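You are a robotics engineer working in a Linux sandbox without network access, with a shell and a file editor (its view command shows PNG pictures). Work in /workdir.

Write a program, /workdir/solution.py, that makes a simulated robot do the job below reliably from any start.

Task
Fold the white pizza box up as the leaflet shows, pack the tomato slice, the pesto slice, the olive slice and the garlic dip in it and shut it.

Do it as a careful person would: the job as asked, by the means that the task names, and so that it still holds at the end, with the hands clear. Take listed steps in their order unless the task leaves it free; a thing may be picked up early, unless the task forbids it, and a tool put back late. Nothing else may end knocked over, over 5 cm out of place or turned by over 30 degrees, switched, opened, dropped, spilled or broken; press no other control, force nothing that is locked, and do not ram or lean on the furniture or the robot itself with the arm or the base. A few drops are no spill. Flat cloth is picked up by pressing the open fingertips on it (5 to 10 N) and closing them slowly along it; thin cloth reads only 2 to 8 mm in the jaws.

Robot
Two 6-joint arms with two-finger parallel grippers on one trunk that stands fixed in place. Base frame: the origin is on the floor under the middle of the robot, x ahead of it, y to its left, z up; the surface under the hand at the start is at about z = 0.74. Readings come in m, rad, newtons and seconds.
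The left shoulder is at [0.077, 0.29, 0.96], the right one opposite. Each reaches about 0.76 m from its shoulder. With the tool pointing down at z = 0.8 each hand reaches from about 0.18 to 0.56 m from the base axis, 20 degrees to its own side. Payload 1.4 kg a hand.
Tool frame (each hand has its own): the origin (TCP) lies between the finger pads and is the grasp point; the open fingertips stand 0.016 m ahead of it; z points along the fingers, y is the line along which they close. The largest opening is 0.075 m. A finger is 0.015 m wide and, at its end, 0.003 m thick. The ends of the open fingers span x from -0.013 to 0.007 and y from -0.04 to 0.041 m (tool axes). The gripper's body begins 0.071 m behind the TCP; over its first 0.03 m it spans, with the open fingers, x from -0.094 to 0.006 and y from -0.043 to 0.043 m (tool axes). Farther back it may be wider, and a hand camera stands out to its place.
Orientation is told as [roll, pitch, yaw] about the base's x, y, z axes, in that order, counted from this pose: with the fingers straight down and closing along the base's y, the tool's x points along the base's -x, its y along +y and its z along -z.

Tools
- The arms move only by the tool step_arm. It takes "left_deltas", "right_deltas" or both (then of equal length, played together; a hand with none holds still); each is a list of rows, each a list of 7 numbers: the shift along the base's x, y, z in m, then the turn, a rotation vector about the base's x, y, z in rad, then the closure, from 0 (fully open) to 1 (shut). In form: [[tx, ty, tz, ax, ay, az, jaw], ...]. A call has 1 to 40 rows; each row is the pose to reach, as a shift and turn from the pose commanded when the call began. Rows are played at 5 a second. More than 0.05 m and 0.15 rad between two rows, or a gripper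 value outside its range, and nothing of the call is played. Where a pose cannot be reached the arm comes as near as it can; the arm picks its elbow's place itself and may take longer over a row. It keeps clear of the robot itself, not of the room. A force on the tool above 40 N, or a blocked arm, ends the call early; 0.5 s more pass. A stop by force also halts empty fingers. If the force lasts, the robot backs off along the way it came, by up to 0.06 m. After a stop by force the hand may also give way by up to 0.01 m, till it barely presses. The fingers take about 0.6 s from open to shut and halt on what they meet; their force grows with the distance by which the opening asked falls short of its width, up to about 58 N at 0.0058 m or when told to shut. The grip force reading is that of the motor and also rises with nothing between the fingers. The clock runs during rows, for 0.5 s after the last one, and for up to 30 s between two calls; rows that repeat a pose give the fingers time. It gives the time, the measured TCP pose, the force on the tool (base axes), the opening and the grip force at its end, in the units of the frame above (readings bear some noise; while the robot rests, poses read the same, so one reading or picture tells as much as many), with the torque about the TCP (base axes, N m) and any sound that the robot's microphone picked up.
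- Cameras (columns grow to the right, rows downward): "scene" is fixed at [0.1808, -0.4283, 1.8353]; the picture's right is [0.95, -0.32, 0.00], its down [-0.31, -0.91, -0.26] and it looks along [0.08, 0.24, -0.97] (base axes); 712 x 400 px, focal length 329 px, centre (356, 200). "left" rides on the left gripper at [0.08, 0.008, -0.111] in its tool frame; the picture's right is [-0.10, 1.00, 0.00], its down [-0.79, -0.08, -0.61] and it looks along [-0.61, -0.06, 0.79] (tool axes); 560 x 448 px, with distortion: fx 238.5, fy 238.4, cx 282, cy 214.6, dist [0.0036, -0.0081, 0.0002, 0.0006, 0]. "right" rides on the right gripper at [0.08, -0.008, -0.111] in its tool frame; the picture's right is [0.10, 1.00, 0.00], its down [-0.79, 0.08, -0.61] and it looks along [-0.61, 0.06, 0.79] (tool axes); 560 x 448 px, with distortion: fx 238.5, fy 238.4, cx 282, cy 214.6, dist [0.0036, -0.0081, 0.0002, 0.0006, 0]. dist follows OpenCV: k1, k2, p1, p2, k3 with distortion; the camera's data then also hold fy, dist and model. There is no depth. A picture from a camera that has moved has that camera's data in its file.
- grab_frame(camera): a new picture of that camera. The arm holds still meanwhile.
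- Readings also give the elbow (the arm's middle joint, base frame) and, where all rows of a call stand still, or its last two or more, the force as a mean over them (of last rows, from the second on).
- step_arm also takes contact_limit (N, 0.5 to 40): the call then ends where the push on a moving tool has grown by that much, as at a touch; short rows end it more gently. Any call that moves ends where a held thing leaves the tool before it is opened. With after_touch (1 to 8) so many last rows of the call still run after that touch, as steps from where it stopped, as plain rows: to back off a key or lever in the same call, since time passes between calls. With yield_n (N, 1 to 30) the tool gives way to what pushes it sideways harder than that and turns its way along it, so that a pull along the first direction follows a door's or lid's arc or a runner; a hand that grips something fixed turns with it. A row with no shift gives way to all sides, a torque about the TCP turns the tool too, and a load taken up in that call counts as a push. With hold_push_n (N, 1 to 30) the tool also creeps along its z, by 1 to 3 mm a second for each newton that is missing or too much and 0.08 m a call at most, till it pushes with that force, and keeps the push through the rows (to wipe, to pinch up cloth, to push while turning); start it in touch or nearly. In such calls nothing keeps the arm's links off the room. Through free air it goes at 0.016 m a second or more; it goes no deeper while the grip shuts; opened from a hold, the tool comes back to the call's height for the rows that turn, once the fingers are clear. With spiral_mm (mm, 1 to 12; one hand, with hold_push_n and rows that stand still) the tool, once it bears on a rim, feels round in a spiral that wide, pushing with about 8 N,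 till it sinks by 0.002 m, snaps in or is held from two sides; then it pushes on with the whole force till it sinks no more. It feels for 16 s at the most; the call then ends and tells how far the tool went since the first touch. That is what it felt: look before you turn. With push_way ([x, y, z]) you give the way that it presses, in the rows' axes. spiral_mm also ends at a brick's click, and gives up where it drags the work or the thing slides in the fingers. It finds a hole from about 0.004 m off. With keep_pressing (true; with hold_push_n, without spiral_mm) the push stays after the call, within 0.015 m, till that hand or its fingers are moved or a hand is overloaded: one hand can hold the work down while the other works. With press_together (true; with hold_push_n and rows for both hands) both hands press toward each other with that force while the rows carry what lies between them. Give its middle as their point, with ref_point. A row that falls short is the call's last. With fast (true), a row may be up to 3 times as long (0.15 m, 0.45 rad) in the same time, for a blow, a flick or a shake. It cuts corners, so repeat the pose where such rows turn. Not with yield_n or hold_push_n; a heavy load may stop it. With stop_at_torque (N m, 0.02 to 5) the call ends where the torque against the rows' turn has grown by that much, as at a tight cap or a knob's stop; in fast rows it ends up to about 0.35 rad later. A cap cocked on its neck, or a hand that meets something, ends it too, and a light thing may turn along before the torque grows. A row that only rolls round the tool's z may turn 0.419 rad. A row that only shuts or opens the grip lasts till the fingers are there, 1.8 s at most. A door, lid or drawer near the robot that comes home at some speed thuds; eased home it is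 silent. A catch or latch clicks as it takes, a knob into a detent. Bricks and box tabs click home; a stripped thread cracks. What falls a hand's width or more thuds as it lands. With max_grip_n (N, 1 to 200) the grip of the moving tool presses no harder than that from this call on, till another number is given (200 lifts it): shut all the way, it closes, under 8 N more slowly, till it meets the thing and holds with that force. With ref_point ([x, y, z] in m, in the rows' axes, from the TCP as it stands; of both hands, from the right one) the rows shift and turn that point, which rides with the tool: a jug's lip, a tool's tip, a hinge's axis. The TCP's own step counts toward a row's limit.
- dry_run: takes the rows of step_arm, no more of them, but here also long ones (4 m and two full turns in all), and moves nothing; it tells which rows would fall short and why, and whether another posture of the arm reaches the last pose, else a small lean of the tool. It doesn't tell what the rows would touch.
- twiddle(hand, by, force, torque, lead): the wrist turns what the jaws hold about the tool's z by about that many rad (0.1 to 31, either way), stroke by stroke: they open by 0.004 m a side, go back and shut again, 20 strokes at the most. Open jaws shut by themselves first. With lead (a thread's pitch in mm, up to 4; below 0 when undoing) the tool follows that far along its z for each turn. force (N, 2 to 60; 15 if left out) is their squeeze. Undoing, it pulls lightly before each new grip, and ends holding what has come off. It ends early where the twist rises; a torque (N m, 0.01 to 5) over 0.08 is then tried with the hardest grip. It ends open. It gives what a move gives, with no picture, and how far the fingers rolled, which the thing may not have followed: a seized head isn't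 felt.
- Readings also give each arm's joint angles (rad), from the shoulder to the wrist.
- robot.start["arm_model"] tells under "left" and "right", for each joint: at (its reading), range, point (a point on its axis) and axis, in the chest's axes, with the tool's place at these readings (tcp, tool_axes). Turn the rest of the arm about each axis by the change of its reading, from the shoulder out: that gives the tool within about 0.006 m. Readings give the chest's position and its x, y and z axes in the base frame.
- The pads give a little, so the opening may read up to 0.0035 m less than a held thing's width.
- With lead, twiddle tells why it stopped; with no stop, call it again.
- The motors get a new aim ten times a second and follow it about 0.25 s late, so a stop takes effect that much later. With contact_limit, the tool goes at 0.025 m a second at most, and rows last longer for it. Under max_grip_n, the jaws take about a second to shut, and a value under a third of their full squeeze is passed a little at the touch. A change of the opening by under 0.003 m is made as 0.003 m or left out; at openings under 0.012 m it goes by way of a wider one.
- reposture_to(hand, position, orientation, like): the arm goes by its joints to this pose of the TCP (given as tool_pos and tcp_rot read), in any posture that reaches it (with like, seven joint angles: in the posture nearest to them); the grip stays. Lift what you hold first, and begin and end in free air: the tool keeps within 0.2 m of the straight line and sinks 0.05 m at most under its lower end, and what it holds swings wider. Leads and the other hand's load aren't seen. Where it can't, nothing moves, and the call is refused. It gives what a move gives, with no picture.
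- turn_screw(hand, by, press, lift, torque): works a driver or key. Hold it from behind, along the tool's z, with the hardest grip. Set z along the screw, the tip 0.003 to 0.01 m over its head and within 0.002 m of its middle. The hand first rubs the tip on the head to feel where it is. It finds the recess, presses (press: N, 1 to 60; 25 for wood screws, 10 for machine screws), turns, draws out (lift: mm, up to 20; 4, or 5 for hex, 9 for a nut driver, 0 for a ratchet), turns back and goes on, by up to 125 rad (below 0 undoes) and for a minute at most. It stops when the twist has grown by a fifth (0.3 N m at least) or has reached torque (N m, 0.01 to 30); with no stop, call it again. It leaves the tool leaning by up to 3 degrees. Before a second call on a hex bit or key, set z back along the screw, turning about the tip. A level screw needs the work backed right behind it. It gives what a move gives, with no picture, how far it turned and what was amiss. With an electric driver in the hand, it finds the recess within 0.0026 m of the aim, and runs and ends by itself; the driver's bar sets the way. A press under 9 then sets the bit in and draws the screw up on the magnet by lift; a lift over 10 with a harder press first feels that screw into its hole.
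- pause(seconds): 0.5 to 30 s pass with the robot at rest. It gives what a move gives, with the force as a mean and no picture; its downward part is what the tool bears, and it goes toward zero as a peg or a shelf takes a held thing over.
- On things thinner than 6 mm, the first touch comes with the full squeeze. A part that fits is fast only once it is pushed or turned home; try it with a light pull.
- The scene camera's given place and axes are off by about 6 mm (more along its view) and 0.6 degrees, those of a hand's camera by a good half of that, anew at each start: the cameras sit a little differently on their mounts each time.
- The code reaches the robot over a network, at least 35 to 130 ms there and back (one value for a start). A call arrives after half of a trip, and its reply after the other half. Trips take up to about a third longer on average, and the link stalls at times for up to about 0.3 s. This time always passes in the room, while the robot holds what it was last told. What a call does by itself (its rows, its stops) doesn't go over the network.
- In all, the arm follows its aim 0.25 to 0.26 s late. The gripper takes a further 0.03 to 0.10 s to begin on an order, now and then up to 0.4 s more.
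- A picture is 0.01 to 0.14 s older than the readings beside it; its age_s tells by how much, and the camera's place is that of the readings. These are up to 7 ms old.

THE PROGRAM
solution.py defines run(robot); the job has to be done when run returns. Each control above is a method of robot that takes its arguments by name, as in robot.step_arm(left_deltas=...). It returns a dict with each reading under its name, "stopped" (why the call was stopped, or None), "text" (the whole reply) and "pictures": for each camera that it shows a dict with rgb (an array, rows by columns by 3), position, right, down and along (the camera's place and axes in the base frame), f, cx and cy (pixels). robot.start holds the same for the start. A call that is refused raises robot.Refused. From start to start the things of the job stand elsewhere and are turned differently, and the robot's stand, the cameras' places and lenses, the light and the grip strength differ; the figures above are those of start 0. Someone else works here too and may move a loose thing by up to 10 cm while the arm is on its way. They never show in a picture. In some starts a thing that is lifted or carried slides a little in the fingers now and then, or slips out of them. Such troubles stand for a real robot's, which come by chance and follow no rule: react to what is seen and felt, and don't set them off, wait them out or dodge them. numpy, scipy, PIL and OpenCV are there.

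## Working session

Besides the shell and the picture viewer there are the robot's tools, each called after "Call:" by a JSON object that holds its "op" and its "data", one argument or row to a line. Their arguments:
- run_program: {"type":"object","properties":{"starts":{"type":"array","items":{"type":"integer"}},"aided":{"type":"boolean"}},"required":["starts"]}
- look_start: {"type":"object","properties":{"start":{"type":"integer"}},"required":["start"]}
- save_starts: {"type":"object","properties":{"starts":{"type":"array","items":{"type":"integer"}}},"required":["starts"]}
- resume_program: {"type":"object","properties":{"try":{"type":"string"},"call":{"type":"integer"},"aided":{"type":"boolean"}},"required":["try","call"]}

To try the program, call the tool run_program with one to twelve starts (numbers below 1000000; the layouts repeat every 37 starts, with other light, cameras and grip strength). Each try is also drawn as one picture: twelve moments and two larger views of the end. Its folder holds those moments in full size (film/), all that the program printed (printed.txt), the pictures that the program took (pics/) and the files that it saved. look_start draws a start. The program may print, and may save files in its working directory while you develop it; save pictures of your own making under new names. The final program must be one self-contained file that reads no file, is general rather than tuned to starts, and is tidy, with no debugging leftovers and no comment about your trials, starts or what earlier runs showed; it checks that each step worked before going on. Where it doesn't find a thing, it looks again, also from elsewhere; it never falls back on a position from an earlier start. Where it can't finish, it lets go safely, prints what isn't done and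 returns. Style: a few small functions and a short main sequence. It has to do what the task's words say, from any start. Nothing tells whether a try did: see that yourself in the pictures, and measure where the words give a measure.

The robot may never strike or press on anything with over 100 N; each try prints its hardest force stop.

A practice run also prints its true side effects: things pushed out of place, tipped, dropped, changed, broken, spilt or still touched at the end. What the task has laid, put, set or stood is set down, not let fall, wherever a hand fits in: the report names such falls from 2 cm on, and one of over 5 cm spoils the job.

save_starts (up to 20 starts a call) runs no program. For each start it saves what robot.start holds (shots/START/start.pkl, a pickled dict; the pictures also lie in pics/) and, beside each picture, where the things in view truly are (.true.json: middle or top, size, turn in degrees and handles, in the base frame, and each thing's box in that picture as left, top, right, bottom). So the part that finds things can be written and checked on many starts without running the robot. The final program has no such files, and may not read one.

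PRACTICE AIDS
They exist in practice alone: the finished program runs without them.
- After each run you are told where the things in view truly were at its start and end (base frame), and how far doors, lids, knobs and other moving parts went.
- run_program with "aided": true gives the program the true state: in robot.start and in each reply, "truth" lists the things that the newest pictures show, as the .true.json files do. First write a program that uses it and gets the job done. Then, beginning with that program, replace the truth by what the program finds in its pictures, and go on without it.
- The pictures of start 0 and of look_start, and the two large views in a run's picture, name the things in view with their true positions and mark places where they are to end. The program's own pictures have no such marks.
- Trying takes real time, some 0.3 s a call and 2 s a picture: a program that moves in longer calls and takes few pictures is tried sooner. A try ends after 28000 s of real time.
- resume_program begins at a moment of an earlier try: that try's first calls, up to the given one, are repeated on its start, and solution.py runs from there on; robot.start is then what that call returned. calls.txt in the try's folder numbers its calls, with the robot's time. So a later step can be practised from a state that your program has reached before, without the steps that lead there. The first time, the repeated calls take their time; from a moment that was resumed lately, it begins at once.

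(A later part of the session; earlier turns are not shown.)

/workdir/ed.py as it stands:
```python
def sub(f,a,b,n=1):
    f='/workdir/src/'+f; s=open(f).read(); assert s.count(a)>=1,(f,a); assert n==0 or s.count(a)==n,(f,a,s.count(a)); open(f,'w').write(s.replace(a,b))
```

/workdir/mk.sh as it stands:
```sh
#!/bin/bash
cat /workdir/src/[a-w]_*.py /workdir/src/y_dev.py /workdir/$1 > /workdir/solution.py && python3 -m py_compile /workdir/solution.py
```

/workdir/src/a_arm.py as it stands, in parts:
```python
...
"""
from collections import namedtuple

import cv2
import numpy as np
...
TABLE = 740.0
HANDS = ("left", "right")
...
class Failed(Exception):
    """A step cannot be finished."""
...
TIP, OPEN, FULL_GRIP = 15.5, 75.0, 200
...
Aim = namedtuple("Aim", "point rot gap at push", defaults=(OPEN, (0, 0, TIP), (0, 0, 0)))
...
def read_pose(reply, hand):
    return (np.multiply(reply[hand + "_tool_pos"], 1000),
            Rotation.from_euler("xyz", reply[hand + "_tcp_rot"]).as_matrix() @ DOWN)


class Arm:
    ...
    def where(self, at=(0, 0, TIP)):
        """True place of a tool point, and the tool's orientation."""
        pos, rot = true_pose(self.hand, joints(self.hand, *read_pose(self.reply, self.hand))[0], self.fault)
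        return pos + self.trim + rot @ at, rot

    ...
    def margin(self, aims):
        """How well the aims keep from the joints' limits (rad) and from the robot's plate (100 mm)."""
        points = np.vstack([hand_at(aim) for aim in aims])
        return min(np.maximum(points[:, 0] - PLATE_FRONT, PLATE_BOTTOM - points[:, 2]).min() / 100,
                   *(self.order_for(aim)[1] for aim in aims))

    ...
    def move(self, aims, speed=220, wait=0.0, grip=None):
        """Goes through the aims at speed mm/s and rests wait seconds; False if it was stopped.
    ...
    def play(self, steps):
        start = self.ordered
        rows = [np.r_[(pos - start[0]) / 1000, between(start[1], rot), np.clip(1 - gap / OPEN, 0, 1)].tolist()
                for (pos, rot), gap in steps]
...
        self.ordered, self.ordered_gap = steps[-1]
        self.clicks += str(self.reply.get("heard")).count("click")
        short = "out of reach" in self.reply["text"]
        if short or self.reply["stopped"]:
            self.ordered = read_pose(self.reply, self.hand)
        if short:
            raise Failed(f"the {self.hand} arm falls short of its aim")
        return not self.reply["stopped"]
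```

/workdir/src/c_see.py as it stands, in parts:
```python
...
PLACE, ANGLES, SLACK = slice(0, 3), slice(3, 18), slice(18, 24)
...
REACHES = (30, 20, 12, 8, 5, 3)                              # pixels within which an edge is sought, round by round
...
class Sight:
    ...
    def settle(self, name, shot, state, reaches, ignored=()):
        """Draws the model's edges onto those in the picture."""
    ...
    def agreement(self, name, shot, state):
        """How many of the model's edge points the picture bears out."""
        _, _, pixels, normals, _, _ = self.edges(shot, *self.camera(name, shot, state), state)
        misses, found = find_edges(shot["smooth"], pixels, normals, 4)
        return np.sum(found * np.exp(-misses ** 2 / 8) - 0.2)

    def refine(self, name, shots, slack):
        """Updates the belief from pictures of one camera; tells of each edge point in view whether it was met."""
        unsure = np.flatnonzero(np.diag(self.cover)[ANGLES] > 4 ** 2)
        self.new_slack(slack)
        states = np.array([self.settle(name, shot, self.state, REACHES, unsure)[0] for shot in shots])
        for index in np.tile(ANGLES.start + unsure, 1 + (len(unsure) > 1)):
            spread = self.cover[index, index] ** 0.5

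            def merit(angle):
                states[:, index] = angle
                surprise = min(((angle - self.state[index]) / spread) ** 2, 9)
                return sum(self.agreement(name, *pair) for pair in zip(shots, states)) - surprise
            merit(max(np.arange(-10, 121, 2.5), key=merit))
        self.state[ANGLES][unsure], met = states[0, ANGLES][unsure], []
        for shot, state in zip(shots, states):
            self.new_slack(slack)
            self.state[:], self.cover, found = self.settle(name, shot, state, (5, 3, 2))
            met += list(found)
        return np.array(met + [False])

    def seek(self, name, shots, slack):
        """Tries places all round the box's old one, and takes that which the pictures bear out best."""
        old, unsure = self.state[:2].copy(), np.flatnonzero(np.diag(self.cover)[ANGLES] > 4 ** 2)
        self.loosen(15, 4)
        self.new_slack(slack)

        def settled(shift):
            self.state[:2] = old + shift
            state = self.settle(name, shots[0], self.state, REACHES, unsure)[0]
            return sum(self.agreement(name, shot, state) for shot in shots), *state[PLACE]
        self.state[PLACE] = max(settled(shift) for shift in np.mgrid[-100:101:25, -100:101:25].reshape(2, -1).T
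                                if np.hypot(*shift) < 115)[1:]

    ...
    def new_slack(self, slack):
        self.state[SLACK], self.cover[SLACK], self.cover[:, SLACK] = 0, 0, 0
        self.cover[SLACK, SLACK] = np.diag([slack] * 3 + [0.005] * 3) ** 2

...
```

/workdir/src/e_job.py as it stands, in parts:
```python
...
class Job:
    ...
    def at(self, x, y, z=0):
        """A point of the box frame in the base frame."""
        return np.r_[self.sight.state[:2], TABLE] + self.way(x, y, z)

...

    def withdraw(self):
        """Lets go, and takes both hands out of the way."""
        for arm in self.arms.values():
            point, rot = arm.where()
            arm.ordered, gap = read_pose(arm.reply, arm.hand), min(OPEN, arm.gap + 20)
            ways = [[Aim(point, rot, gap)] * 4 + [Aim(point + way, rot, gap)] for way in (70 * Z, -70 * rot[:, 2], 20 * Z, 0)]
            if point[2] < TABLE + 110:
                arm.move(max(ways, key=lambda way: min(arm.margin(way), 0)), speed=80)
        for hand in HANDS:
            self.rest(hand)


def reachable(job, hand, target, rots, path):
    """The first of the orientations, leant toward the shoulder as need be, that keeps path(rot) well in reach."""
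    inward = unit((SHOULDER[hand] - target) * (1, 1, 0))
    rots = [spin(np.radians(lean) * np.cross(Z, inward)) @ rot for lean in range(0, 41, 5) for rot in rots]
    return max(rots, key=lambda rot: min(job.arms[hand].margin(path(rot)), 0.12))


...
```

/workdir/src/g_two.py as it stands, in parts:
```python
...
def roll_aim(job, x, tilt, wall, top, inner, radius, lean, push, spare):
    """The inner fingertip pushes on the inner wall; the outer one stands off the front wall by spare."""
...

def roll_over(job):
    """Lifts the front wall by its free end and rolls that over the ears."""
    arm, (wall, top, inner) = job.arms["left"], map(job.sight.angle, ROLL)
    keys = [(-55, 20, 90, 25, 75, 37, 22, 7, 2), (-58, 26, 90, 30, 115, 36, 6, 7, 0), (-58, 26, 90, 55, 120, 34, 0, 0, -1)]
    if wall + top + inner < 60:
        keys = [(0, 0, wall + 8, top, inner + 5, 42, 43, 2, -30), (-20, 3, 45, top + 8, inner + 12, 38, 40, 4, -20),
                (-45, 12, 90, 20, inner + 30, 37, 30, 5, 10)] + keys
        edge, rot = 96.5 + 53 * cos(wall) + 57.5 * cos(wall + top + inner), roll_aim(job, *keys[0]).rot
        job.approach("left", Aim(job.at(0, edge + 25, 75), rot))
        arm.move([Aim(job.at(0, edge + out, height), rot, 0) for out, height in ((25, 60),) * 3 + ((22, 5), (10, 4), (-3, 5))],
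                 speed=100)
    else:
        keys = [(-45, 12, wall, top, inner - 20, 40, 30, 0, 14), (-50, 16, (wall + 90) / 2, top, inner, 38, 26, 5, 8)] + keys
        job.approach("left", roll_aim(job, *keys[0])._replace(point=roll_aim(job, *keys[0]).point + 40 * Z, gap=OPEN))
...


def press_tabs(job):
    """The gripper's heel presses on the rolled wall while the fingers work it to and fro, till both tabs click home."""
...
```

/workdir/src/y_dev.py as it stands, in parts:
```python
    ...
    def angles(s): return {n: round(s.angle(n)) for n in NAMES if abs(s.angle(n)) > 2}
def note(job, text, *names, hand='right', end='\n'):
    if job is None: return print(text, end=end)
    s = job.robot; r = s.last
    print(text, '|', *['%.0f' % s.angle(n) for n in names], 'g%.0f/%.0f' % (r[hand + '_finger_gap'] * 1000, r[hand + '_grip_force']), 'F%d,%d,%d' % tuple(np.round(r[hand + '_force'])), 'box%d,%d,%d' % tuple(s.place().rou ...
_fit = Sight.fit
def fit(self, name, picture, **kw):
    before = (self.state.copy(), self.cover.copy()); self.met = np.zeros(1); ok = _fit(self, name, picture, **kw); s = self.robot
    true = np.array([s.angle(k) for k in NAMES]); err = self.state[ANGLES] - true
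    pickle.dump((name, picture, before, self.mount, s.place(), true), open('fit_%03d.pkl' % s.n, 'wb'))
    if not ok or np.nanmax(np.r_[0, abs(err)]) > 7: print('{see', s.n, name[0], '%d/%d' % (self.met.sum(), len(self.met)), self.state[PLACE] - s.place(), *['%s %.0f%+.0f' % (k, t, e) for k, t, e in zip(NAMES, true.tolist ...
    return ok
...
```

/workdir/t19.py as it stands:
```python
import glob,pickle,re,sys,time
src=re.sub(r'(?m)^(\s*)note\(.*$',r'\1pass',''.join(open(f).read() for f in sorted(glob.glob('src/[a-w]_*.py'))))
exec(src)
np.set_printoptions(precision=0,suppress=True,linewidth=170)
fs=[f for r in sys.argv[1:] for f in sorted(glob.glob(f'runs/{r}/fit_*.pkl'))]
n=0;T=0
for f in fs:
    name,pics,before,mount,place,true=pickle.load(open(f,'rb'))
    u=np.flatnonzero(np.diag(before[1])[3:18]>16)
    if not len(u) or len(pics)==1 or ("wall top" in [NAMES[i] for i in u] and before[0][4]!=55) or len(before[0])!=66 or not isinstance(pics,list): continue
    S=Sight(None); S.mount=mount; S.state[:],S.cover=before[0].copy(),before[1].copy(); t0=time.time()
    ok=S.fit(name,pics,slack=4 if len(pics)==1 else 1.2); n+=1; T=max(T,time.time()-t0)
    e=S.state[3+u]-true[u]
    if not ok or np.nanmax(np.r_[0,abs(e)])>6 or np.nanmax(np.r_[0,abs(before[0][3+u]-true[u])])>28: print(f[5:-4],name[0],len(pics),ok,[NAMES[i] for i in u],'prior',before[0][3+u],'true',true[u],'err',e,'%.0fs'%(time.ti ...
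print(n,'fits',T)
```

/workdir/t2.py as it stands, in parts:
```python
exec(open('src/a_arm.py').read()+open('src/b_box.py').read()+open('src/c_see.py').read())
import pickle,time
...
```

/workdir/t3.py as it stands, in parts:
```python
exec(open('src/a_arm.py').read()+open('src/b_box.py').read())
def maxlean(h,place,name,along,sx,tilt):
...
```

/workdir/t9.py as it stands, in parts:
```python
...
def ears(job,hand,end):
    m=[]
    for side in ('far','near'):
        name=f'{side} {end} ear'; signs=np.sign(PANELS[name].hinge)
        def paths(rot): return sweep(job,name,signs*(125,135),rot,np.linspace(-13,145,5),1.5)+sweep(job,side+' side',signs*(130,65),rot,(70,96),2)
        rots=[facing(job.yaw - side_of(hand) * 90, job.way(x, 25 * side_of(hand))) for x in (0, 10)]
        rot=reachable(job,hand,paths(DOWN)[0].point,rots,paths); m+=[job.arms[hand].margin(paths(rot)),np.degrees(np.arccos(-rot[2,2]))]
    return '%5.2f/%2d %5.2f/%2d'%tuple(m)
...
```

```bash
cd /workdir; python3 - <<'E'
from ed import sub
s=open('src/c_see.py').read()
a=s.index('    def refine('); b=s.index('    def seek(')
s=s[:a]+'''    def search(self, name, shots, states, indices):
        """The values of these angles that the pictures bear out best, also far from what was expected."""
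        expected, spread = self.state[indices], np.diag(self.cover)[indices] ** 0.5

        def merit(angles):
            states[:, indices] = angles
            surprise = np.minimum(((angles - expected) / spread) ** 2, 9).sum()
            return sum(self.agreement(name, *pair) for pair in zip(shots, states)) - surprise

        def climbed(angles):
            for index in np.tile(indices, min(len(indices), 2)):
                angles = max((np.where(indices == index, angle, angles) for angle in np.arange(-10, 121, 2.5)), key=merit)
            return angles
        return max(map(climbed, (expected, 0 * expected)[:len(indices)]), key=merit, default=expected)

    def refine(self, name, shots, slack):
        """Updates the belief from pictures of one camera; tells of each edge point in view whether it was met."""
        unsure, met = np.flatnonzero(np.diag(self.cover)[ANGLES] > 4 ** 2), []
        self.new_slack(slack)
        states = np.array([self.settle(name, shot, self.state, REACHES, unsure)[0] for shot in shots])
        indices = ANGLES.start + unsure
        self.state[indices] = states[:, indices] = self.search(name, shots, states, indices)
        for shot, state in zip(shots, states):
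            self.new_slack(slack)
            self.state[:], self.cover, found = self.settle(name, shot, state, (5, 3, 2))
            met += list(found)
        return np.array(met + [False])

'''+s[b:]
open('src/c_see.py','w').write(s)
E
(python3 t19.py '065_start3' '065_start0' > /tmp/a.txt &  python3 t19.py '065_start12' '0[45][0-9]_*' '06[0-4]_*' > /tmp/b.txt; wait); cat /tmp/a.txt /tmp/b.txt
```

```text
065_start3/fit_249 r 2 True ['far front ear'] prior [88.] true [30.] err [-0.] 2s
065_start3/fit_266 r 2 True ['near front ear'] prior [88.] true [28.] err [0.] 2s
065_start3/fit_302 r 2 True ['front wall', 'wall top', 'inner wall'] prior [55. 28. 72.] true [ 0.  2. 22.] err [  6.   2. -18.] 7s
065_start3/fit_341 r 2 True ['front wall', 'wall top', 'inner wall'] prior [55. 28. 72.] true [-0.  2. 22.] err [  6.   1. -19.] 7s
065_start3/fit_380 r 2 True ['front wall', 'wall top', 'inner wall'] prior [55. 28. 72.] true [-0.  2. 22.] err [  5.   3. -17.] 8s
065_start3/fit_419 r 2 True ['front wall', 'wall top', 'inner wall'] prior [55. 28. 72.] true [-0.  2. 22.] err [  5.   3. -17.] 6s
065_start0/fit_131 r 2 True ['far side'] prior [86.] true [48.] err [3.] 12s
065_start0/fit_270 r 2 True ['far front ear'] prior [88.] true [27.] err [-1.] 1s
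065_start0/fit_329 r 2 True ['front wall', 'wall top', 'inner wall'] prior [55. 28. 72.] true [-0.  6. 10.] err [ -2.  23. -21.] 6s
065_start0/fit_377 r 2 True ['front wall', 'wall top', 'inner wall'] prior [55. 28. 72.] true [-0.  6. 10.] err [ -0.  19. -21.] 5s
065_start0/fit_417 r 2 True ['front wall', 'wall top', 'inner wall'] prior [55. 28. 72.] true [-0.  6. 10.] err [ -1.  20. -20.] 6s
065_start0/fit_456 r 2 True ['front wall', 'wall top', 'inner wall'] prior [55. 28. 72.] true [-0.  6. 10.] err [ -0.  19. -21.] 5s
36 fits 11.588191747665405
065_start12/fit_318 r 2 True ['far front ear'] prior [88.] true [25.] err [-0.] 1s
065_start12/fit_369 r 2 True ['front wall', 'wall top', 'inner wall'] prior [55. 28. 72.] true [ 0.  6. 13.] err [ 3.  0. -8.] 23s
065_start12/fit_408 r 2 True ['front wall', 'wall top', 'inner wall'] prior [55. 28. 72.] true [-0.  6. 13.] err [ 3.  1. -8.] 7s
065_start12/fit_447 r 2 True ['front wall', 'wall top', 'inner wall'] prior [55. 28. 72.] true [-0.  6. 13.] err [ -0.  19. -20.] 9s
065_start12/fit_486 r 2 True ['front wall', 'wall top', 'inner wall'] prior [55. 28. 72.] true [-0.  6. 13.] err [ -1.  19. -20.] 7s
21 fits 23.223156213760376
```

```bash
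cd /workdir; python3 - <<'E'
from ed import sub
s=open('src/e_job.py').read()
a=s.index('    def withdraw('); b=s.index('def reachable(')
s=s[:a]+'''    def let_go(self, hand):
        """Opens a hand that is down at the work, and lifts it off."""
        arm = self.arms[hand]
        point, rot = arm.where()
        arm.ordered, gap = read_pose(arm.reply, hand), min(OPEN, arm.gap + 20)
        ways = [[Aim(point, rot, gap)] * 4 + [Aim(point + way, rot, gap)] for way in (70 * Z, -70 * rot[:, 2], 20 * Z, 0)]
        if point[2] < TABLE + 110:
            arm.move(max(ways, key=lambda way: min(arm.margin(way), 0)), speed=80)

    def withdraw(self):
        for step in (self.let_go, self.rest):
            for hand in HANDS:
                with suppress(Failed):
                    step(hand)


'''+s[b:]
open('src/e_job.py','w').write(s)
sub('a_arm.py','from collections import namedtuple\n','from collections import namedtuple\nfrom contextlib import suppress\n')
sub('a_arm.py','''        self.reply = self.robot.step_arm(**{self.hand + "_deltas": rows}, max_grip_n=self.grip)
''','''        try:
            self.reply = self.robot.step_arm(**{self.hand + "_deltas": rows}, max_grip_n=self.grip)
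        except self.robot.Refused as refusal:
            raise Failed(f"a move was refused: {refusal}") from refusal
''')
sub('g_two.py','''    """Lifts the front wall by its free end and rolls that over the ears."""''','''    """Lifts the front wall by its free end and rolls that over the ears; False if the hand was stopped."""''')
sub('g_two.py','''        arm.move([Aim(job.at(0, edge + out, height), rot, 0) for out, height in ((25, 60),) * 3 + ((22, 5), (10, 4), (-3, 5))],
                 speed=100)
''','''        scoop = ((25, 60),) * 3 + ((22, 5), (10, 4), (-3, 5))
        if not arm.move([Aim(job.at(0, edge + out, height), rot, 0) for out, height in scoop], speed=100):
            return False
''')
sub('g_two.py','''    arm.move([roll_aim(job, *key) for a, b in zip(keys, keys[1:]) for key in np.linspace(a, b, 7)[1:]], speed=70, grip=25)
''','''    return arm.move([roll_aim(job, *key) for a, b in zip(keys, keys[1:]) for key in np.linspace(a, b, 7)[1:]], speed=70, grip=25)
''')
sub('g_two.py','''    roll_over(job)
    press_tabs(job)
''','''    if roll_over(job):
        press_tabs(job)
    else:
        job.let_go("left")
''')
# compact dev printing
sub('y_dev.py',"if not ok or np.nanmax(np.r_[0, abs(err)]) > 7: print(","if not ok or np.nanmax(np.r_[0, abs(err)]) > 9.5: print(")
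sub('y_dev.py',"if abs(e) > 7]","if abs(e) > 9.5]")
sub('y_dev.py',"def note(job, text, *names, hand='right', end='\\n'):\n","def note(job, text, *names, hand='right', end='\\n'):\n    if text.startswith('MISHAP'):\n        job.mishaps = getattr(job, 'mishaps', 0) + 1\n        if job.mishaps > 3: print(text); print('=' * 2600); raise SystemExit\n")
E
cat > lg.sh <<'E'
#!/bin/bash
# compact log: lg.sh RUN [from-tag]
for d in /workdir/runs/$1*; do echo "### ${d##*/}"; grep -v '^=====' $d/printed.txt | python3 -c "
import sys,re
t=sys.stdin.read(); tag='$2'
if tag and tag in t: t=t[t.index(tag):]
out=[];cur=''
for l in t.split('\n'):
    m=re.match(r'(?:\{.*?\} )*(far side|near side|wall top|flap|far wing|near wing) -?\d+ \(.*?gap \S+ (.*?)top \d+ is (\S+) (.*?)-> (\S+) \| (\S+)',l)
    if m: cur+=' %s%s/%s%s'%('!' if m[2] else '',m[3],m[6],'(%s)'%m[5] if m[6]=='nan' or abs(float(m[5])-float(m[6]))>5 else ''); continue
    if l.startswith('=='): p=l.split(); print('%s @%s%s'%(p[1][-12:],p[3],cur)); cur=''; continue
    l=re.sub(r' box-?\d+,-?\d+,-?\d+','',l); l=re.sub(r' +',' ',l)
    cur+=' ¦ '+l[:230]
print(cur)
"; done
E
chmod +x lg.sh; ./lg.sh 065_start12 | head -c 1500; ./mk.sh x0.py
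```

```text
### 065_start12
clear @77 ¦ oli 0.19 moved [ 1.6 -0.3] err [-2.4 4.3] (15, 0, 0) gap 44/3 ¦ gar 0.42 moved [ 5.2 -2.5] err [-1.5 1.3] (15, 0, 0) gap 50/6 ¦ pes 0.08 moved [ 4.2 -3.2] err [-3.1 3.8] (15, 0, 0) gap 44/2 ¦ tom 0.10 moved [-2.2 0.3] err [-4.3 4.5] (15, 0, 0) gap 43/4
creasefarsid @178 ¦ drag [-77.3 0. 0. ] level -1.5 [ 441.1 -159.2 -4.5] | g75/0 F-2,-2,0  ¦ drag [-31.1 0. 0. ] level -1.2 [ 425.9 -158.6 -4. ] | g75/0 F-2,-1,1  0/0 2/2 !15/15 58/30 90/50 141/83
creasenearsi @268 0/0 2/2 41/16 63/34 !115/68 !121/77 146/87
creasewallto @304 ¦ shifted [387.8 -92.7 2.2] | g75/0 F0,-1,0  18/4 21/13
front_earfar @318 ¦ far front ear miss [-0.8 38.9 -5. ] | 46 90 g23/5 F-2,14,11  ¦ [! 312 9 (left hand): LEFT] {see 318 r 193/291 [-4.4 3.5 0.4] far front ear 25+68} -> 93 | 25 83 g75/0 F-2,-1,-1 
ront_earnear @333 ¦ near front ear miss [-2.7 -0.3 0.2] | 142 90 g0/0 F-1,1,0  ¦ {see 333 r 285/395 [-3.2 2.9 0.5] far front ear 25+68} -> 81 | 80 87 g75/0 F-1,-1,0 
 ¦ {see 335 r 116/162 [-3.3 2.7 0.5] far front ear 25+68} hold -0.3 {see 340 l 166/302 [-3.1 2.6 0.3] far front ear 25+68} [! 341 8 (left hand): the force on the tool passed its limit at 40 N ] 22 13 clicks 0 | 0 6 13 g2/30 F5,-1,6  ¦  24 15 clicks 0 | 0 6 13 g2/27 F3,-1,4  ¦  26 14 clicks 0 | 0 6 13 g2/22 F1,2,6  ¦  24 17 clicks 0 | 0 6 13 g3/18 F0,0,5  ¦  28 15 clicks 0 | 0 6 13 g2/25 F3,1,7  ¦  28 12 clicks 0 | 0 6 13 g2/22 F2,2,6  ¦  26 20 clicks 0 | 0 6 13 g2/23 F4,-1,5  ¦  29 14 clicks 0 | 0 6 1
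```

Call:
{"op": "run_program", "data": {
  "starts": [0,1,2,3,5,12,14,19],
  "aided": true
}}

```text
start 0: the program ran to its end; ended at 173 s after 65 calls; force stops 0; side effects: none; picture: runs/067_start0/film.png
truly, at the start (base frame, m): white pizza box middle [0.356, -0.254, 0.741], turned 155.0 degrees; tomato slice middle [0.229, 0.033, 0.749], turned -2.0 degrees; white pizza box inside top [0.355, -0.255, 0.743], turned 155.0 degrees; pesto slice middle [0.22, 0.25, 0.749], turned 89.0 degrees; olive slice middle [0.483, 0.071, 0.749], turned -144.0 degrees; garlic dip middle [0.345, 0.232, 0.751], turned -24.0 degrees; white pizza box right front ear middle [0.3, -0.093, 0.741], turned to -0.0 degrees (shut 90.0, open 0.0); white pizza box right side middle [0.249, -0.205, 0.741], turned to 0.0 degrees (shut 90.0, open 0.0); white pizza box front wall middle [0.407, -0.142, 0.741], turned to -0.0 degrees (shut 90.0, open 0.0); white pizza box wall top middle [0.42, -0.115, 0.741], turned to -0.0 degrees (shut 90.0, open 0.0); white pizza box inner wall middle [0.432, -0.088, 0.741], turned to -0.0 degrees (shut 90.0, open 0.0); white pizza box right back ear middle [0.197, -0.316, 0.741], turned to 0.0 degrees (shut 90.0, open 0.0); white pizza box back wall middle [0.304, -0.366, 0.741], turned to -0.0 degrees (shut 90.0, open 0.0); white pizza box left front ear middle [0.514, -0.192, 0.741], turned to -0.0 degrees (shut 90.0, open 0.0); white pizza box left side middle [0.463, -0.303, 0.741], turned to 0.0 degrees (shut 90.0, open 0.0); white pizza box left back ear middle [0.412, -0.415, 0.741], turned to 0.0 degrees (shut 90.0, open 0.0)
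truly, at the end (base frame, m): white pizza box middle [0.356, -0.254, 0.741], turned 155.0 degrees; tomato slice middle [0.229, 0.033, 0.749], turned -2.0 degrees; white pizza box inside top [0.355, -0.255, 0.743], turned 155.0 degrees; pesto slice middle [0.22, 0.25, 0.749], turned 89.0 degrees; olive slice middle [0.483, 0.071, 0.749], turned -144.0 degrees; garlic dip middle [0.345, 0.232, 0.751], turned -24.0 degrees; white pizza box back wall middle [0.304, -0.366, 0.741], turned to -0.0 degrees (shut 90.0, open 0.0); white pizza box lid middle [0.255, -0.473, 0.741], turned to 0.0 degrees (shut 90.0, open 0.0); white pizza box right back ear middle [0.197, -0.316, 0.741], turned to 0.0 degrees (shut 90.0, open 0.0); white pizza box left back ear middle [0.412, -0.415, 0.741], turned to 0.0 degrees (shut 90.0, open 0.0); white pizza box right lid wing middle [0.156, -0.431, 0.741], turned to 0.0 degrees (shut 90.0, open 0.0); white pizza box left lid wing middle [0.352, -0.521, 0.741], turned to 0.0 degrees (shut 90.0, open 0.0); white pizza box lid flap middle [0.208, -0.576, 0.741], turned to 0.0 degrees (shut 90.0, open 0.0); white pizza box right side middle [0.249, -0.205, 0.741], turned to 0.0 degrees (shut 90.0, open 0.0); white pizza box left side middle [0.463, -0.303, 0.741], turned to 0.0 degrees (shut 90.0, open 0.0); white pizza box front wall middle [0.407, -0.142, 0.741], turned to -0.0 degrees (shut 90.0, open 0.0)
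truly, parts that move: white pizza box right front ear turns from 90 (shut) to 0 (open) degrees: -0 at the start, -0 to -0 on the way, -0 at the end; white pizza box right side turns from 90 (shut) to 0 (open) degrees: 0 at the start, 0 to 0 on the way, 0 at the end; white pizza box front wall turns from 90 (shut) to 0 (open) degrees: -0 at the start, -0 to -0 on the way, -0 at the end; white pizza box wall top turns from 90 (shut) to 0 (open) degrees: -0 at the start, -0 to -0 on the way, -0 at the end; white pizza box inner wall turns from 90 (shut) to 0 (open) degrees: -0 at the start, -0 to -0 on the way, -0 at the end; white pizza box right back ear turns from 90 (shut) to 0 (open) degrees: 0 at the start, 0 to 0 on the way, 0 at the end; white pizza box back wall turns from 90 (shut) to 0 (open) degrees: -0 at the start, -0 to -0 on the way, -0 at the end; white pizza box left front ear turns from 90 (shut) to 0 (open) degrees: -0 at the start, -0 to -0 on the way, -0 at the end
=======================================================================================================================================================================================================================================================================================================================================================================================================================================================================================================================================================================================================================================================================================================================================================================================================================================================================================================================================================================================================================================================================================================================================================================================================================================================================================================================================================================================================================================================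============================================================================================================================================================================================================================================================================================================================================================================================================================================================================================================================================================================================================================================================================================================================================================================================================================================================================================================================================================================================================================================================================================================================================

start 1: the program ran to its end; ended at 1311 s after 460 calls; force stops 2, the hardest at 44 N; side effects: none; picture: runs/067_start1/film.png
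truly, at the start (base frame, m): white pizza box middle [0.375, -0.07, 0.741], turned 166.0 degrees; tomato slice middle [0.257, 0.181, 0.749], turned 94.0 degrees; white pizza box inside top [0.375, -0.072, 0.743], turned 166.0 degrees; pesto slice middle [0.425, 0.394, 0.749], turned -91.0 degrees; olive slice middle [0.442, 0.195, 0.749], turned 54.0 degrees; garlic dip middle [0.54, 0.325, 0.751], turned 80.0 degrees; white pizza box right side middle [0.261, -0.041, 0.741], turned to 0.0 degrees (shut 90.0, open 0.0); white pizza box right front ear middle [0.291, 0.078, 0.741], turned to -0.0 degrees (shut 90.0, open 0.0); white pizza box front wall middle [0.406, 0.05, 0.741], turned to -0.0 degrees (shut 90.0, open 0.0); white pizza box wall top middle [0.413, 0.079, 0.741], turned to -0.0 degrees (shut 90.0, open 0.0); white pizza box right back ear middle [0.231, -0.16, 0.741], turned to 0.0 degrees (shut 90.0, open 0.0); white pizza box inner wall middle [0.42, 0.107, 0.741], turned to -0.0 degrees (shut 90.0, open 0.0); white pizza box back wall middle [0.345, -0.19, 0.741], turned to -0.0 degrees (shut 90.0, open 0.0); white pizza box left side middle [0.49, -0.099, 0.741], turned to 0.0 degrees (shut 90.0, open 0.0); white pizza box left front ear middle [0.52, 0.02, 0.741], turned to -0.0 degrees (shut 90.0, open 0.0); white pizza box right lid wing middle [0.211, -0.281, 0.741], turned to 0.0 degrees (shut 90.0, open 0.0)
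truly, at the end (base frame, m): white pizza box middle [0.367, -0.108, 0.741], turned -175.0 degrees; tomato slice middle [0.31, 0.249, 0.749], turned 11.0 degrees; white pizza box inside top [0.367, -0.11, 0.743], turned -175.0 degrees; pesto slice middle [0.425, 0.394, 0.749], turned -91.0 degrees; olive slice middle [0.387, 0.247, 0.749], turned 11.0 degrees; garlic dip middle [0.54, 0.325, 0.751], turned 80.0 degrees; white pizza box inner wall middle [0.357, 0.0, 0.803], turned to 65.7 degrees (shut 90.0, open 0.0); white pizza box wall top middle [0.355, 0.022, 0.786], turned to 32.8 degrees (shut 90.0, open 0.0); white pizza box right front ear middle [0.294, -0.02, 0.771], turned to 87.8 degrees (shut 90.0, open 0.0); white pizza box front wall middle [0.357, 0.005, 0.762], turned to 50.5 degrees (shut 90.0, open 0.0); white pizza box left front ear middle [0.422, -0.01, 0.769], turned to 90.7 degrees (shut 90.0, open 0.0); white pizza box right side middle [0.273, -0.116, 0.768], turned to 84.7 degrees (shut 90.0, open 0.0); white pizza box left side middle [0.459, -0.1, 0.768], turned to 87.7 degrees (shut 90.0, open 0.0); white pizza box right back ear middle [0.281, -0.238, 0.768], turned to -4.9 degrees (shut 90.0, open 0.0); white pizza box back wall middle [0.377, -0.231, 0.742], turned to 0.1 degrees (shut 90.0, open 0.0); white pizza box left back ear middle [0.473, -0.222, 0.768], turned to -8.4 degrees (shut 90.0, open 0.0)
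truly, parts that move: white pizza box right side turns from 90 (shut) to 0 (open) degrees: 0 at the start, 0 to 142.4 on the way, 84.7 at the end; white pizza box right front ear turns from 90 (shut) to 0 (open) degrees: -0 at the start, -17.2 to 148.3 on the way, 87.8 at the end; white pizza box front wall turns from 90 (shut) to 0 (open) degrees: -0 at the start, -0.1 to 88.9 on the way, 50.5 at the end; white pizza box wall top turns from 90 (shut) to 0 (open) degrees: -0 at the start, -5.4 to 96.2 on the way, 32.8 at the end; white pizza box right back ear turns from 90 (shut) to 0 (open) degrees: 0 at the start, -17.2 to 0.3 on the way, -4.9 at the end; white pizza box inner wall turns from 90 (shut) to 0 (open) degrees: -0 at the start, -0.2 to 117.1 on the way, 65.7 at the end; white pizza box back wall turns from 90 (shut) to 0 (open) degrees: -0 at the start, -0.3 to 0.3 on the way, 0.1 at the end; white pizza box left side turns from 90 (shut) to 0 (open) degrees: 0 at the start, 0 to 147.4 on the way, 87.7 at the end
==========================================================================================================================================================================================================================================================================================================================================================================================================================================================================================================================================================================================================================================================================================================================================================================================================================================================================================================================================================================================================================================================================================================================================================================================================================================================================================================================================================================================================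=========================================================================================================================================================================================================================================================================================================================================================================================================================================================================================================================================================================================================================================================================================================================================================================================================================================================================================================================================================================================================================================================================================================================================================================================

start 2: the program ran to its end; ended at 142 s after 56 calls; force stops 0; side effects: none; picture: runs/067_start2/film.png
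truly, at the start (base frame, m): white pizza box middle [0.484, -0.202, 0.741], turned -170.0 degrees; tomato slice middle [0.285, 0.128, 0.749], turned -71.0 degrees; white pizza box inside top [0.484, -0.203, 0.743], turned -170.0 degrees; pesto slice middle [0.27, 0.331, 0.749], turned -4.0 degrees; olive slice middle [0.465, 0.114, 0.749], turned -107.0 degrees; garlic dip middle [0.409, 0.288, 0.751], turned -3.0 degrees; white pizza box right front ear middle [0.347, -0.101, 0.741], turned to -0.0 degrees (shut 90.0, open 0.0); white pizza box right side middle [0.368, -0.222, 0.741], turned to 0.0 degrees (shut 90.0, open 0.0); white pizza box front wall middle [0.464, -0.08, 0.741], turned to -0.0 degrees (shut 90.0, open 0.0); white pizza box wall top middle [0.459, -0.051, 0.741], turned to -0.0 degrees (shut 90.0, open 0.0); white pizza box inner wall middle [0.454, -0.022, 0.741], turned to -0.0 degrees (shut 90.0, open 0.0); white pizza box right back ear middle [0.388, -0.342, 0.741], turned to 0.0 degrees (shut 90.0, open 0.0); white pizza box left front ear middle [0.58, -0.061, 0.741], turned to -0.0 degrees (shut 90.0, open 0.0); white pizza box back wall middle [0.505, -0.323, 0.741], turned to -0.0 degrees (shut 90.0, open 0.0); white pizza box left side middle [0.601, -0.182, 0.741], turned to 0.0 degrees (shut 90.0, open 0.0); white pizza box left back ear middle [0.621, -0.303, 0.741], turned to 0.0 degrees (shut 90.0, open 0.0)
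truly, at the end (base frame, m): white pizza box middle [0.484, -0.202, 0.741], turned -170.0 degrees; tomato slice middle [0.554, 0.252, 0.749], turned -168.0 degrees; white pizza box inside top [0.484, -0.203, 0.743], turned -170.0 degrees; pesto slice middle [0.27, 0.331, 0.749], turned -4.0 degrees; olive slice middle [0.465, 0.114, 0.749], turned -107.0 degrees; garlic dip middle [0.409, 0.288, 0.751], turned -3.0 degrees; white pizza box right back ear middle [0.388, -0.342, 0.741], turned to 0.0 degrees (shut 90.0, open 0.0); white pizza box right lid wing middle [0.419, -0.461, 0.741], turned to 0.0 degrees (shut 90.0, open 0.0); white pizza box right side middle [0.368, -0.222, 0.741], turned to 0.0 degrees (shut 90.0, open 0.0); white pizza box back wall middle [0.505, -0.323, 0.741], turned to -0.0 degrees (shut 90.0, open 0.0); white pizza box lid middle [0.525, -0.44, 0.741], turned to 0.0 degrees (shut 90.0, open 0.0); white pizza box lid flap middle [0.544, -0.551, 0.741], turned to 0.0 degrees (shut 90.0, open 0.0); white pizza box right front ear middle [0.347, -0.101, 0.741], turned to -0.0 degrees (shut 90.0, open 0.0); white pizza box left lid wing middle [0.632, -0.425, 0.741], turned to 0.0 degrees (shut 90.0, open 0.0); white pizza box left back ear middle [0.621, -0.303, 0.741], turned to 0.0 degrees (shut 90.0, open 0.0); white pizza box front wall middle [0.464, -0.08, 0.741], turned to -0.0 degrees (shut 90.0, open 0.0)
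truly, parts that move: white pizza box right front ear turns from 90 (shut) to 0 (open) degrees: -0 at the start, -0 to -0 on the way, -0 at the end; white pizza box right side turns from 90 (shut) to 0 (open) degrees: 0 at the start, 0 to 0 on the way, 0 at the end; white pizza box front wall turns from 90 (shut) to 0 (open) degrees: -0 at the start, -0 to -0 on the way, -0 at the end; white pizza box wall top turns from 90 (shut) to 0 (open) degrees: -0 at the start, -0 to -0 on the way, -0 at the end; white pizza box inner wall turns from 90 (shut) to 0 (open) degrees: -0 at the start, -0 to -0 on the way, -0 at the end; white pizza box right back ear turns from 90 (shut) to 0 (open) degrees: 0 at the start, 0 to 0 on the way, 0 at the end; white pizza box left front ear turns from 90 (shut) to 0 (open) degrees: -0 at the start, -0 to -0 on the way, -0 at the end; white pizza box back wall turns from 90 (shut) to 0 (open) degrees: -0 at the start, -0 to -0 on the way, -0 at the end
=======================================================================================================================================================================================================================================================================================================================================================================================================================================================================================================================================================================================================================================================================================================================================================================================================================================================================================================================================================================================================================================================================================================================================================================================================================================================================================================================================================================================================================================================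============================================================================================================================================================================================================================================================================================================================================================================================================================================================================================================================================================================================================================================================================================================================================================================================================================================================================================================================================================================================================================================================================================================================================

start 3: the program ran to its end; ended at 1368 s after 470 calls; force stops 7, the hardest at 45 N; side effects: none; picture: runs/067_start3/film.png
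truly, at the start (base frame, m): white pizza box middle [0.371, -0.167, 0.741], turned 173.0 degrees; tomato slice middle [0.384, 0.117, 0.749], turned 44.0 degrees; white pizza box inside top [0.371, -0.169, 0.743], turned 173.0 degrees; pesto slice middle [0.499, 0.233, 0.749], turned 179.0 degrees; olive slice middle [0.355, 0.332, 0.749], turned -27.0 degrees; garlic dip middle [0.623, 0.24, 0.751], turned -133.0 degrees; white pizza box right front ear middle [0.268, -0.032, 0.741], turned to -0.0 degrees (shut 90.0, open 0.0); white pizza box right side middle [0.254, -0.153, 0.741], turned to -0.0 degrees (shut 90.0, open 0.0); white pizza box front wall middle [0.386, -0.045, 0.741], turned to -0.0 degrees (shut 90.0, open 0.0); white pizza box wall top middle [0.389, -0.015, 0.741], turned to -0.0 degrees (shut 90.0, open 0.0); white pizza box inner wall middle [0.393, 0.014, 0.741], turned to -0.0 degrees (shut 90.0, open 0.0); white pizza box right back ear middle [0.24, -0.275, 0.741], turned to 0.0 degrees (shut 90.0, open 0.0); white pizza box left front ear middle [0.503, -0.06, 0.741], turned to -0.0 degrees (shut 90.0, open 0.0); white pizza box back wall middle [0.357, -0.29, 0.741], turned to -0.0 degrees (shut 90.0, open 0.0); white pizza box left side middle [0.489, -0.181, 0.741], turned to 0.0 degrees (shut 90.0, open 0.0); white pizza box left back ear middle [0.474, -0.303, 0.741], turned to 0.0 degrees (shut 90.0, open 0.0)
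truly, at the end (base frame, m): white pizza box middle [0.377, -0.088, 0.741], turned -177.0 degrees; tomato slice middle [0.388, 0.257, 0.749], turned 13.0 degrees; white pizza box inside top [0.377, -0.089, 0.743], turned -177.0 degrees; pesto slice middle [0.465, 0.255, 0.749], turned -168.0 degrees; olive slice middle [0.309, 0.254, 0.749], turned -167.0 degrees; garlic dip middle [0.623, 0.24, 0.751], turned -133.0 degrees; white pizza box inner wall middle [0.371, 0.015, 0.797], turned to 71.0 degrees (shut 90.0, open 0.0); white pizza box wall top middle [0.369, 0.041, 0.787], turned to 41.8 degrees (shut 90.0, open 0.0); white pizza box right front ear middle [0.306, 0.003, 0.771], turned to 86.4 degrees (shut 90.0, open 0.0); white pizza box front wall middle [0.37, 0.025, 0.763], turned to 52.3 degrees (shut 90.0, open 0.0); white pizza box left front ear middle [0.434, 0.009, 0.769], turned to 89.5 degrees (shut 90.0, open 0.0); white pizza box right side middle [0.282, -0.093, 0.768], turned to 82.9 degrees (shut 90.0, open 0.0); white pizza box left side middle [0.469, -0.082, 0.768], turned to 87.9 degrees (shut 90.0, open 0.0); white pizza box right back ear middle [0.289, -0.216, 0.768], turned to -0.6 degrees (shut 90.0, open 0.0); white pizza box back wall middle [0.384, -0.211, 0.741], turned to 0.0 degrees (shut 90.0, open 0.0); white pizza box left back ear middle [0.481, -0.204, 0.768], turned to -8.7 degrees (shut 90.0, open 0.0)
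truly, parts that move: white pizza box right front ear turns from 90 (shut) to 0 (open) degrees: -0 at the start, -6.7 to 151.5 on the way, 86.4 at the end; white pizza box right side turns from 90 (shut) to 0 (open) degrees: -0 at the start, -0 to 139.2 on the way, 82.9 at the end; white pizza box front wall turns from 90 (shut) to 0 (open) degrees: -0 at the start, -0.2 to 90.7 on the way, 52.3 at the end; white pizza box wall top turns from 90 (shut) to 0 (open) degrees: -0 at the start, -10.7 to 73 on the way, 41.8 at the end; white pizza box inner wall turns from 90 (shut) to 0 (open) degrees: -0 at the start, -0.1 to 122.5 on the way, 71 at the end; white pizza box right back ear turns from 90 (shut) to 0 (open) degrees: 0 at the start, -6.8 to 0.3 on the way, -0.6 at the end; white pizza box left front ear turns from 90 (shut) to 0 (open) degrees: -0 at the start, -27.4 to 151.9 on the way, 89.5 at the end; white pizza box back wall turns from 90 (shut) to 0 (open) degrees: -0 at the start, -0.9 to 0.4 on the way, 0 at the end
=====================================================================================================================================================================================================================================================================================================================================================================================================================================================================================================================================================================================================================================================================================================================================================================================================================================================================================================================================================================================================================================================================================================================================================================================================================================================================================================================================================================================================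==============================================================================================================================================================================================================================================================================================================================================================================================================================================================================================================================================================================================================================================================================================================================================================================================================================================================================================================================================================================================================================================================================================================================================================================================

start 5: the program ran to its end; ended at 1221 s after 431 calls; force stops 8, the hardest at 47 N; side effects: none; picture: runs/067_start5/film.png
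truly, at the start (base frame, m): white pizza box middle [0.479, -0.048, 0.741], turned 172.0 degrees; tomato slice middle [0.455, 0.277, 0.749], turned 131.0 degrees; white pizza box inside top [0.479, -0.049, 0.743], turned 172.0 degrees; pesto slice middle [0.382, 0.406, 0.749], turned 118.0 degrees; olive slice middle [0.624, 0.31, 0.749], turned 163.0 degrees; garlic dip middle [0.567, 0.19, 0.751], turned -88.0 degrees; white pizza box right side middle [0.362, -0.03, 0.741], turned to 0.0 degrees (shut 90.0, open 0.0); white pizza box right front ear middle [0.38, 0.091, 0.741], turned to -0.0 degrees (shut 90.0, open 0.0); white pizza box right back ear middle [0.344, -0.152, 0.741], turned to 0.0 degrees (shut 90.0, open 0.0); white pizza box front wall middle [0.497, 0.074, 0.741], turned to -0.0 degrees (shut 90.0, open 0.0); white pizza box back wall middle [0.461, -0.17, 0.741], turned to -0.0 degrees (shut 90.0, open 0.0); white pizza box wall top middle [0.501, 0.104, 0.741], turned to -0.0 degrees (shut 90.0, open 0.0); white pizza box right lid wing middle [0.337, -0.274, 0.741], turned to 0.0 degrees (shut 90.0, open 0.0); white pizza box inner wall middle [0.505, 0.133, 0.741], turned to -0.0 degrees (shut 90.0, open 0.0); white pizza box lid middle [0.444, -0.286, 0.741], turned to 0.0 degrees (shut 90.0, open 0.0); white pizza box left side middle [0.596, -0.065, 0.741], turned to 0.0 degrees (shut 90.0, open 0.0)
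truly, at the end (base frame, m): white pizza box middle [0.366, -0.089, 0.741], turned 179.0 degrees; tomato slice middle [0.455, 0.277, 0.749], turned 131.0 degrees; white pizza box inside top [0.366, -0.091, 0.743], turned 179.0 degrees; pesto slice middle [0.382, 0.406, 0.749], turned 118.0 degrees; olive slice middle [0.624, 0.31, 0.749], turned 163.0 degrees; garlic dip middle [0.304, 0.253, 0.751], turned -106.0 degrees; white pizza box inner wall middle [0.367, 0.02, 0.804], turned to 70.9 degrees (shut 90.0, open 0.0); white pizza box wall top middle [0.368, 0.041, 0.787], turned to 23.5 degrees (shut 90.0, open 0.0); white pizza box right front ear middle [0.303, 0.006, 0.77], turned to 87.8 degrees (shut 90.0, open 0.0); white pizza box front wall middle [0.367, 0.024, 0.763], turned to 51.9 degrees (shut 90.0, open 0.0); white pizza box left front ear middle [0.432, 0.004, 0.771], turned to 87.5 degrees (shut 90.0, open 0.0); white pizza box right side middle [0.272, -0.088, 0.768], turned to 85.4 degrees (shut 90.0, open 0.0); white pizza box left side middle [0.46, -0.091, 0.768], turned to 84.5 degrees (shut 90.0, open 0.0); white pizza box right back ear middle [0.269, -0.211, 0.768], turned to -3.5 degrees (shut 90.0, open 0.0); white pizza box back wall middle [0.364, -0.213, 0.742], turned to 0.0 degrees (shut 90.0, open 0.0); white pizza box left back ear middle [0.458, -0.213, 0.768], turned to 0.2 degrees (shut 90.0, open 0.0)
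truly, parts that move: white pizza box right side turns from 90 (shut) to 0 (open) degrees: 0 at the start, 0 to 144 on the way, 85.4 at the end; white pizza box right front ear turns from 90 (shut) to 0 (open) degrees: -0 at the start, -17.4 to 151.5 on the way, 87.8 at the end; white pizza box right back ear turns from 90 (shut) to 0 (open) degrees: 0 at the start, -17.7 to 0.4 on the way, -3.5 at the end; white pizza box front wall turns from 90 (shut) to 0 (open) degrees: -0 at the start, -0.1 to 90.5 on the way, 51.9 at the end; white pizza box back wall turns from 90 (shut) to 0 (open) degrees: -0 at the start, -0.9 to 0.3 on the way, 0 at the end; white pizza box wall top turns from 90 (shut) to 0 (open) degrees: -0 at the start, -5.3 to 71 on the way, 23.5 at the end; white pizza box right lid wing turns from 90 (shut) to 0 (open) degrees: 0 at the start, 0 to 0.1 on the way, 0.1 at the end; white pizza box inner wall turns from 90 (shut) to 0 (open) degrees: -0 at the start, -0 to 126.2 on the way, 70.9 at the end
================================================================================================================================================================================================================================================================================================================================================================================================================================================================================================================================================================================================================================================================================================================================================================================================================================================================================================================================================================================================================================================================================================================================================================================================================================================================================================================================================================================================================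===================================================================================================================================================================================================================================================================================================================================================================================================================================================================================================================================================================================================================================================================================================================================================================================================================================================================================================================================================================================================================================================================================================================================================================================

start 12: the program ran to its end; ended at 1324 s after 457 calls; force stops 5, the hardest at 46 N; side effects: none; picture: runs/067_start12/film.png
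truly, at the start (base frame, m): white pizza box middle [0.491, -0.165, 0.741], turned 173.0 degrees; tomato slice middle [0.349, 0.11, 0.749], turned 122.0 degrees; white pizza box inside top [0.491, -0.167, 0.743], turned 173.0 degrees; pesto slice middle [0.313, 0.307, 0.749], turned 21.0 degrees; olive slice middle [0.508, 0.21, 0.749], turned 3.0 degrees; garlic dip middle [0.507, 0.345, 0.751], turned 65.0 degrees; white pizza box right side middle [0.374, -0.152, 0.741], turned to 0.0 degrees (shut 90.0, open 0.0); white pizza box right front ear middle [0.388, -0.03, 0.741], turned to -0.0 degrees (shut 90.0, open 0.0); white pizza box right back ear middle [0.36, -0.274, 0.741], turned to 0.0 degrees (shut 90.0, open 0.0); white pizza box front wall middle [0.506, -0.043, 0.741], turned to -0.0 degrees (shut 90.0, open 0.0); white pizza box wall top middle [0.509, -0.013, 0.741], turned to -0.0 degrees (shut 90.0, open 0.0); white pizza box inner wall middle [0.512, 0.016, 0.741], turned to -0.0 degrees (shut 90.0, open 0.0); white pizza box back wall middle [0.477, -0.288, 0.741], turned to -0.0 degrees (shut 90.0, open 0.0); white pizza box right lid wing middle [0.356, -0.396, 0.741], turned to 0.0 degrees (shut 90.0, open 0.0); white pizza box left side middle [0.609, -0.179, 0.741], turned to 0.0 degrees (shut 90.0, open 0.0); white pizza box left front ear middle [0.623, -0.057, 0.741], turned to -0.0 degrees (shut 90.0, open 0.0)
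truly, at the end (base frame, m): white pizza box middle [0.379, -0.097, 0.742], turned -180.0 degrees; tomato slice middle [0.392, 0.248, 0.749], turned 12.0 degrees; white pizza box inside top [0.379, -0.099, 0.743], turned -180.0 degrees; pesto slice middle [0.314, 0.248, 0.749], turned 10.0 degrees; olive slice middle [0.55, 0.247, 0.749], turned 12.0 degrees; garlic dip middle [0.472, 0.25, 0.751], turned 47.0 degrees; white pizza box inner wall middle [0.379, 0.006, 0.797], turned to 68.4 degrees (shut 90.0, open 0.0); white pizza box wall top middle [0.379, 0.032, 0.787], turned to 43.4 degrees (shut 90.0, open 0.0); white pizza box right front ear middle [0.313, -0.003, 0.771], turned to 86.9 degrees (shut 90.0, open 0.0); white pizza box front wall middle [0.379, 0.016, 0.762], turned to 51.7 degrees (shut 90.0, open 0.0); white pizza box left front ear middle [0.444, -0.003, 0.771], turned to 87.3 degrees (shut 90.0, open 0.0); white pizza box right side middle [0.284, -0.097, 0.768], turned to 83.0 degrees (shut 90.0, open 0.0); white pizza box left side middle [0.473, -0.097, 0.768], turned to 83.1 degrees (shut 90.0, open 0.0); white pizza box right back ear middle [0.284, -0.22, 0.768], turned to 0.5 degrees (shut 90.0, open 0.0); white pizza box back wall middle [0.379, -0.221, 0.741], turned to -0.0 degrees (shut 90.0, open 0.0); white pizza box left back ear middle [0.473, -0.22, 0.768], turned to 0.0 degrees (shut 90.0, open 0.0)
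truly, parts that move: white pizza box right side turns from 90 (shut) to 0 (open) degrees: 0 at the start, 0 to 137.5 on the way, 83 at the end; white pizza box right front ear turns from 90 (shut) to 0 (open) degrees: -0 at the start, -4.3 to 146.7 on the way, 86.9 at the end; white pizza box right back ear turns from 90 (shut) to 0 (open) degrees: 0 at the start, -4.4 to 0.8 on the way, 0.5 at the end; white pizza box front wall turns from 90 (shut) to 0 (open) degrees: -0 at the start, -0.1 to 90.6 on the way, 51.7 at the end; white pizza box wall top turns from 90 (shut) to 0 (open) degrees: -0 at the start, -9.8 to 79.5 on the way, 43.4 at the end; white pizza box inner wall turns from 90 (shut) to 0 (open) degrees: -0 at the start, -0.1 to 122.7 on the way, 68.4 at the end; white pizza box back wall turns from 90 (shut) to 0 (open) degrees: -0 at the start, -0.9 to 0.3 on the way, -0 at the end; white pizza box right lid wing turns from 90 (shut) to 0 (open) degrees: 0 at the start, 0 to 0.1 on the way, 0.1 at the end
==============================================================================================================================================================================================================================================================================================================================================================================================================================================================================================================================================================================================================================================================================================================================================================================================================================================================================================================================================================================================================================================================================================================================================================================================================================================================================================================================================================================================================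=====================================================================================================================================================================================================================================================================================================================================================================================================================================================================================================================================================================================================================================================================================================================================================================================================================================================================================================================================================================================================================================================================================================================================================================================

start 14: the program ran to its end; ended at 386 s after 176 calls; force stops 0; side effects: none; picture: runs/067_start14/film.png
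truly, at the start (base frame, m): white pizza box middle [0.434, -0.385, 0.741], turned 175.0 degrees; tomato slice middle [0.358, 0.06, 0.749], turned -32.0 degrees; white pizza box inside top [0.433, -0.386, 0.743], turned 175.0 degrees; pesto slice middle [0.589, -0.084, 0.749], turned -131.0 degrees; olive slice middle [0.629, 0.153, 0.749], turned -18.0 degrees; garlic dip middle [0.379, -0.059, 0.751], turned 125.0 degrees; white pizza box right front ear middle [0.328, -0.252, 0.741], turned to -0.0 degrees (shut 90.0, open 0.0); white pizza box front wall middle [0.445, -0.262, 0.741], turned to -0.0 degrees (shut 90.0, open 0.0); white pizza box right side middle [0.316, -0.374, 0.741], turned to 0.0 degrees (shut 90.0, open 0.0); white pizza box wall top middle [0.448, -0.232, 0.741], turned to -0.0 degrees (shut 90.0, open 0.0); white pizza box inner wall middle [0.451, -0.203, 0.741], turned to -0.0 degrees (shut 90.0, open 0.0); white pizza box left front ear middle [0.563, -0.274, 0.741], turned to -0.0 degrees (shut 90.0, open 0.0); white pizza box right back ear middle [0.304, -0.496, 0.741], turned to 0.0 degrees (shut 90.0, open 0.0); white pizza box left side middle [0.551, -0.396, 0.741], turned to 0.0 degrees (shut 90.0, open 0.0); white pizza box back wall middle [0.422, -0.507, 0.741], turned to -0.0 degrees (shut 90.0, open 0.0); white pizza box left back ear middle [0.539, -0.518, 0.741], turned to 0.0 degrees (shut 90.0, open 0.0)
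truly, at the end (base frame, m): white pizza box middle [0.434, -0.385, 0.741], turned 175.0 degrees; tomato slice middle [0.309, 0.246, 0.749], turned 11.0 degrees; white pizza box inside top [0.433, -0.386, 0.743], turned 175.0 degrees; pesto slice middle [0.589, -0.084, 0.749], turned -131.0 degrees; olive slice middle [0.629, 0.153, 0.749], turned -18.0 degrees; garlic dip middle [0.388, 0.248, 0.751], turned 107.0 degrees; white pizza box right side middle [0.316, -0.374, 0.741], turned to 0.0 degrees (shut 90.0, open 0.0); white pizza box right back ear middle [0.304, -0.496, 0.741], turned to 0.0 degrees (shut 90.0, open 0.0); white pizza box right front ear middle [0.328, -0.252, 0.741], turned to -0.0 degrees (shut 90.0, open 0.0); white pizza box back wall middle [0.422, -0.507, 0.741], turned to -0.0 degrees (shut 90.0, open 0.0); white pizza box front wall middle [0.445, -0.262, 0.741], turned to -0.0 degrees (shut 90.0, open 0.0); white pizza box right lid wing middle [0.303, -0.618, 0.741], turned to 0.0 degrees (shut 90.0, open 0.0); white pizza box wall top middle [0.448, -0.232, 0.741], turned to -0.0 degrees (shut 90.0, open 0.0); white pizza box inner wall middle [0.451, -0.203, 0.741], turned to -0.0 degrees (shut 90.0, open 0.0); white pizza box lid middle [0.411, -0.625, 0.741], turned to 0.0 degrees (shut 90.0, open 0.0); white pizza box left side middle [0.551, -0.396, 0.741], turned to 0.0 degrees (shut 90.0, open 0.0)
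truly, parts that move: white pizza box right front ear turns from 90 (shut) to 0 (open) degrees: -0 at the start, -0 to -0 on the way, -0 at the end; white pizza box front wall turns from 90 (shut) to 0 (open) degrees: -0 at the start, -0 to -0 on the way, -0 at the end; white pizza box right side turns from 90 (shut) to 0 (open) degrees: 0 at the start, 0 to 0 on the way, 0 at the end; white pizza box wall top turns from 90 (shut) to 0 (open) degrees: -0 at the start, -0 to -0 on the way, -0 at the end; white pizza box inner wall turns from 90 (shut) to 0 (open) degrees: -0 at the start, -0 to -0 on the way, -0 at the end; white pizza box left front ear turns from 90 (shut) to 0 (open) degrees: -0 at the start, -0 to -0 on the way, -0 at the end; white pizza box right back ear turns from 90 (shut) to 0 (open) degrees: 0 at the start, 0 to 0 on the way, 0 at the end; white pizza box left side turns from 90 (shut) to 0 (open) degrees: 0 at the start, 0 to 0 on the way, 0 at the end
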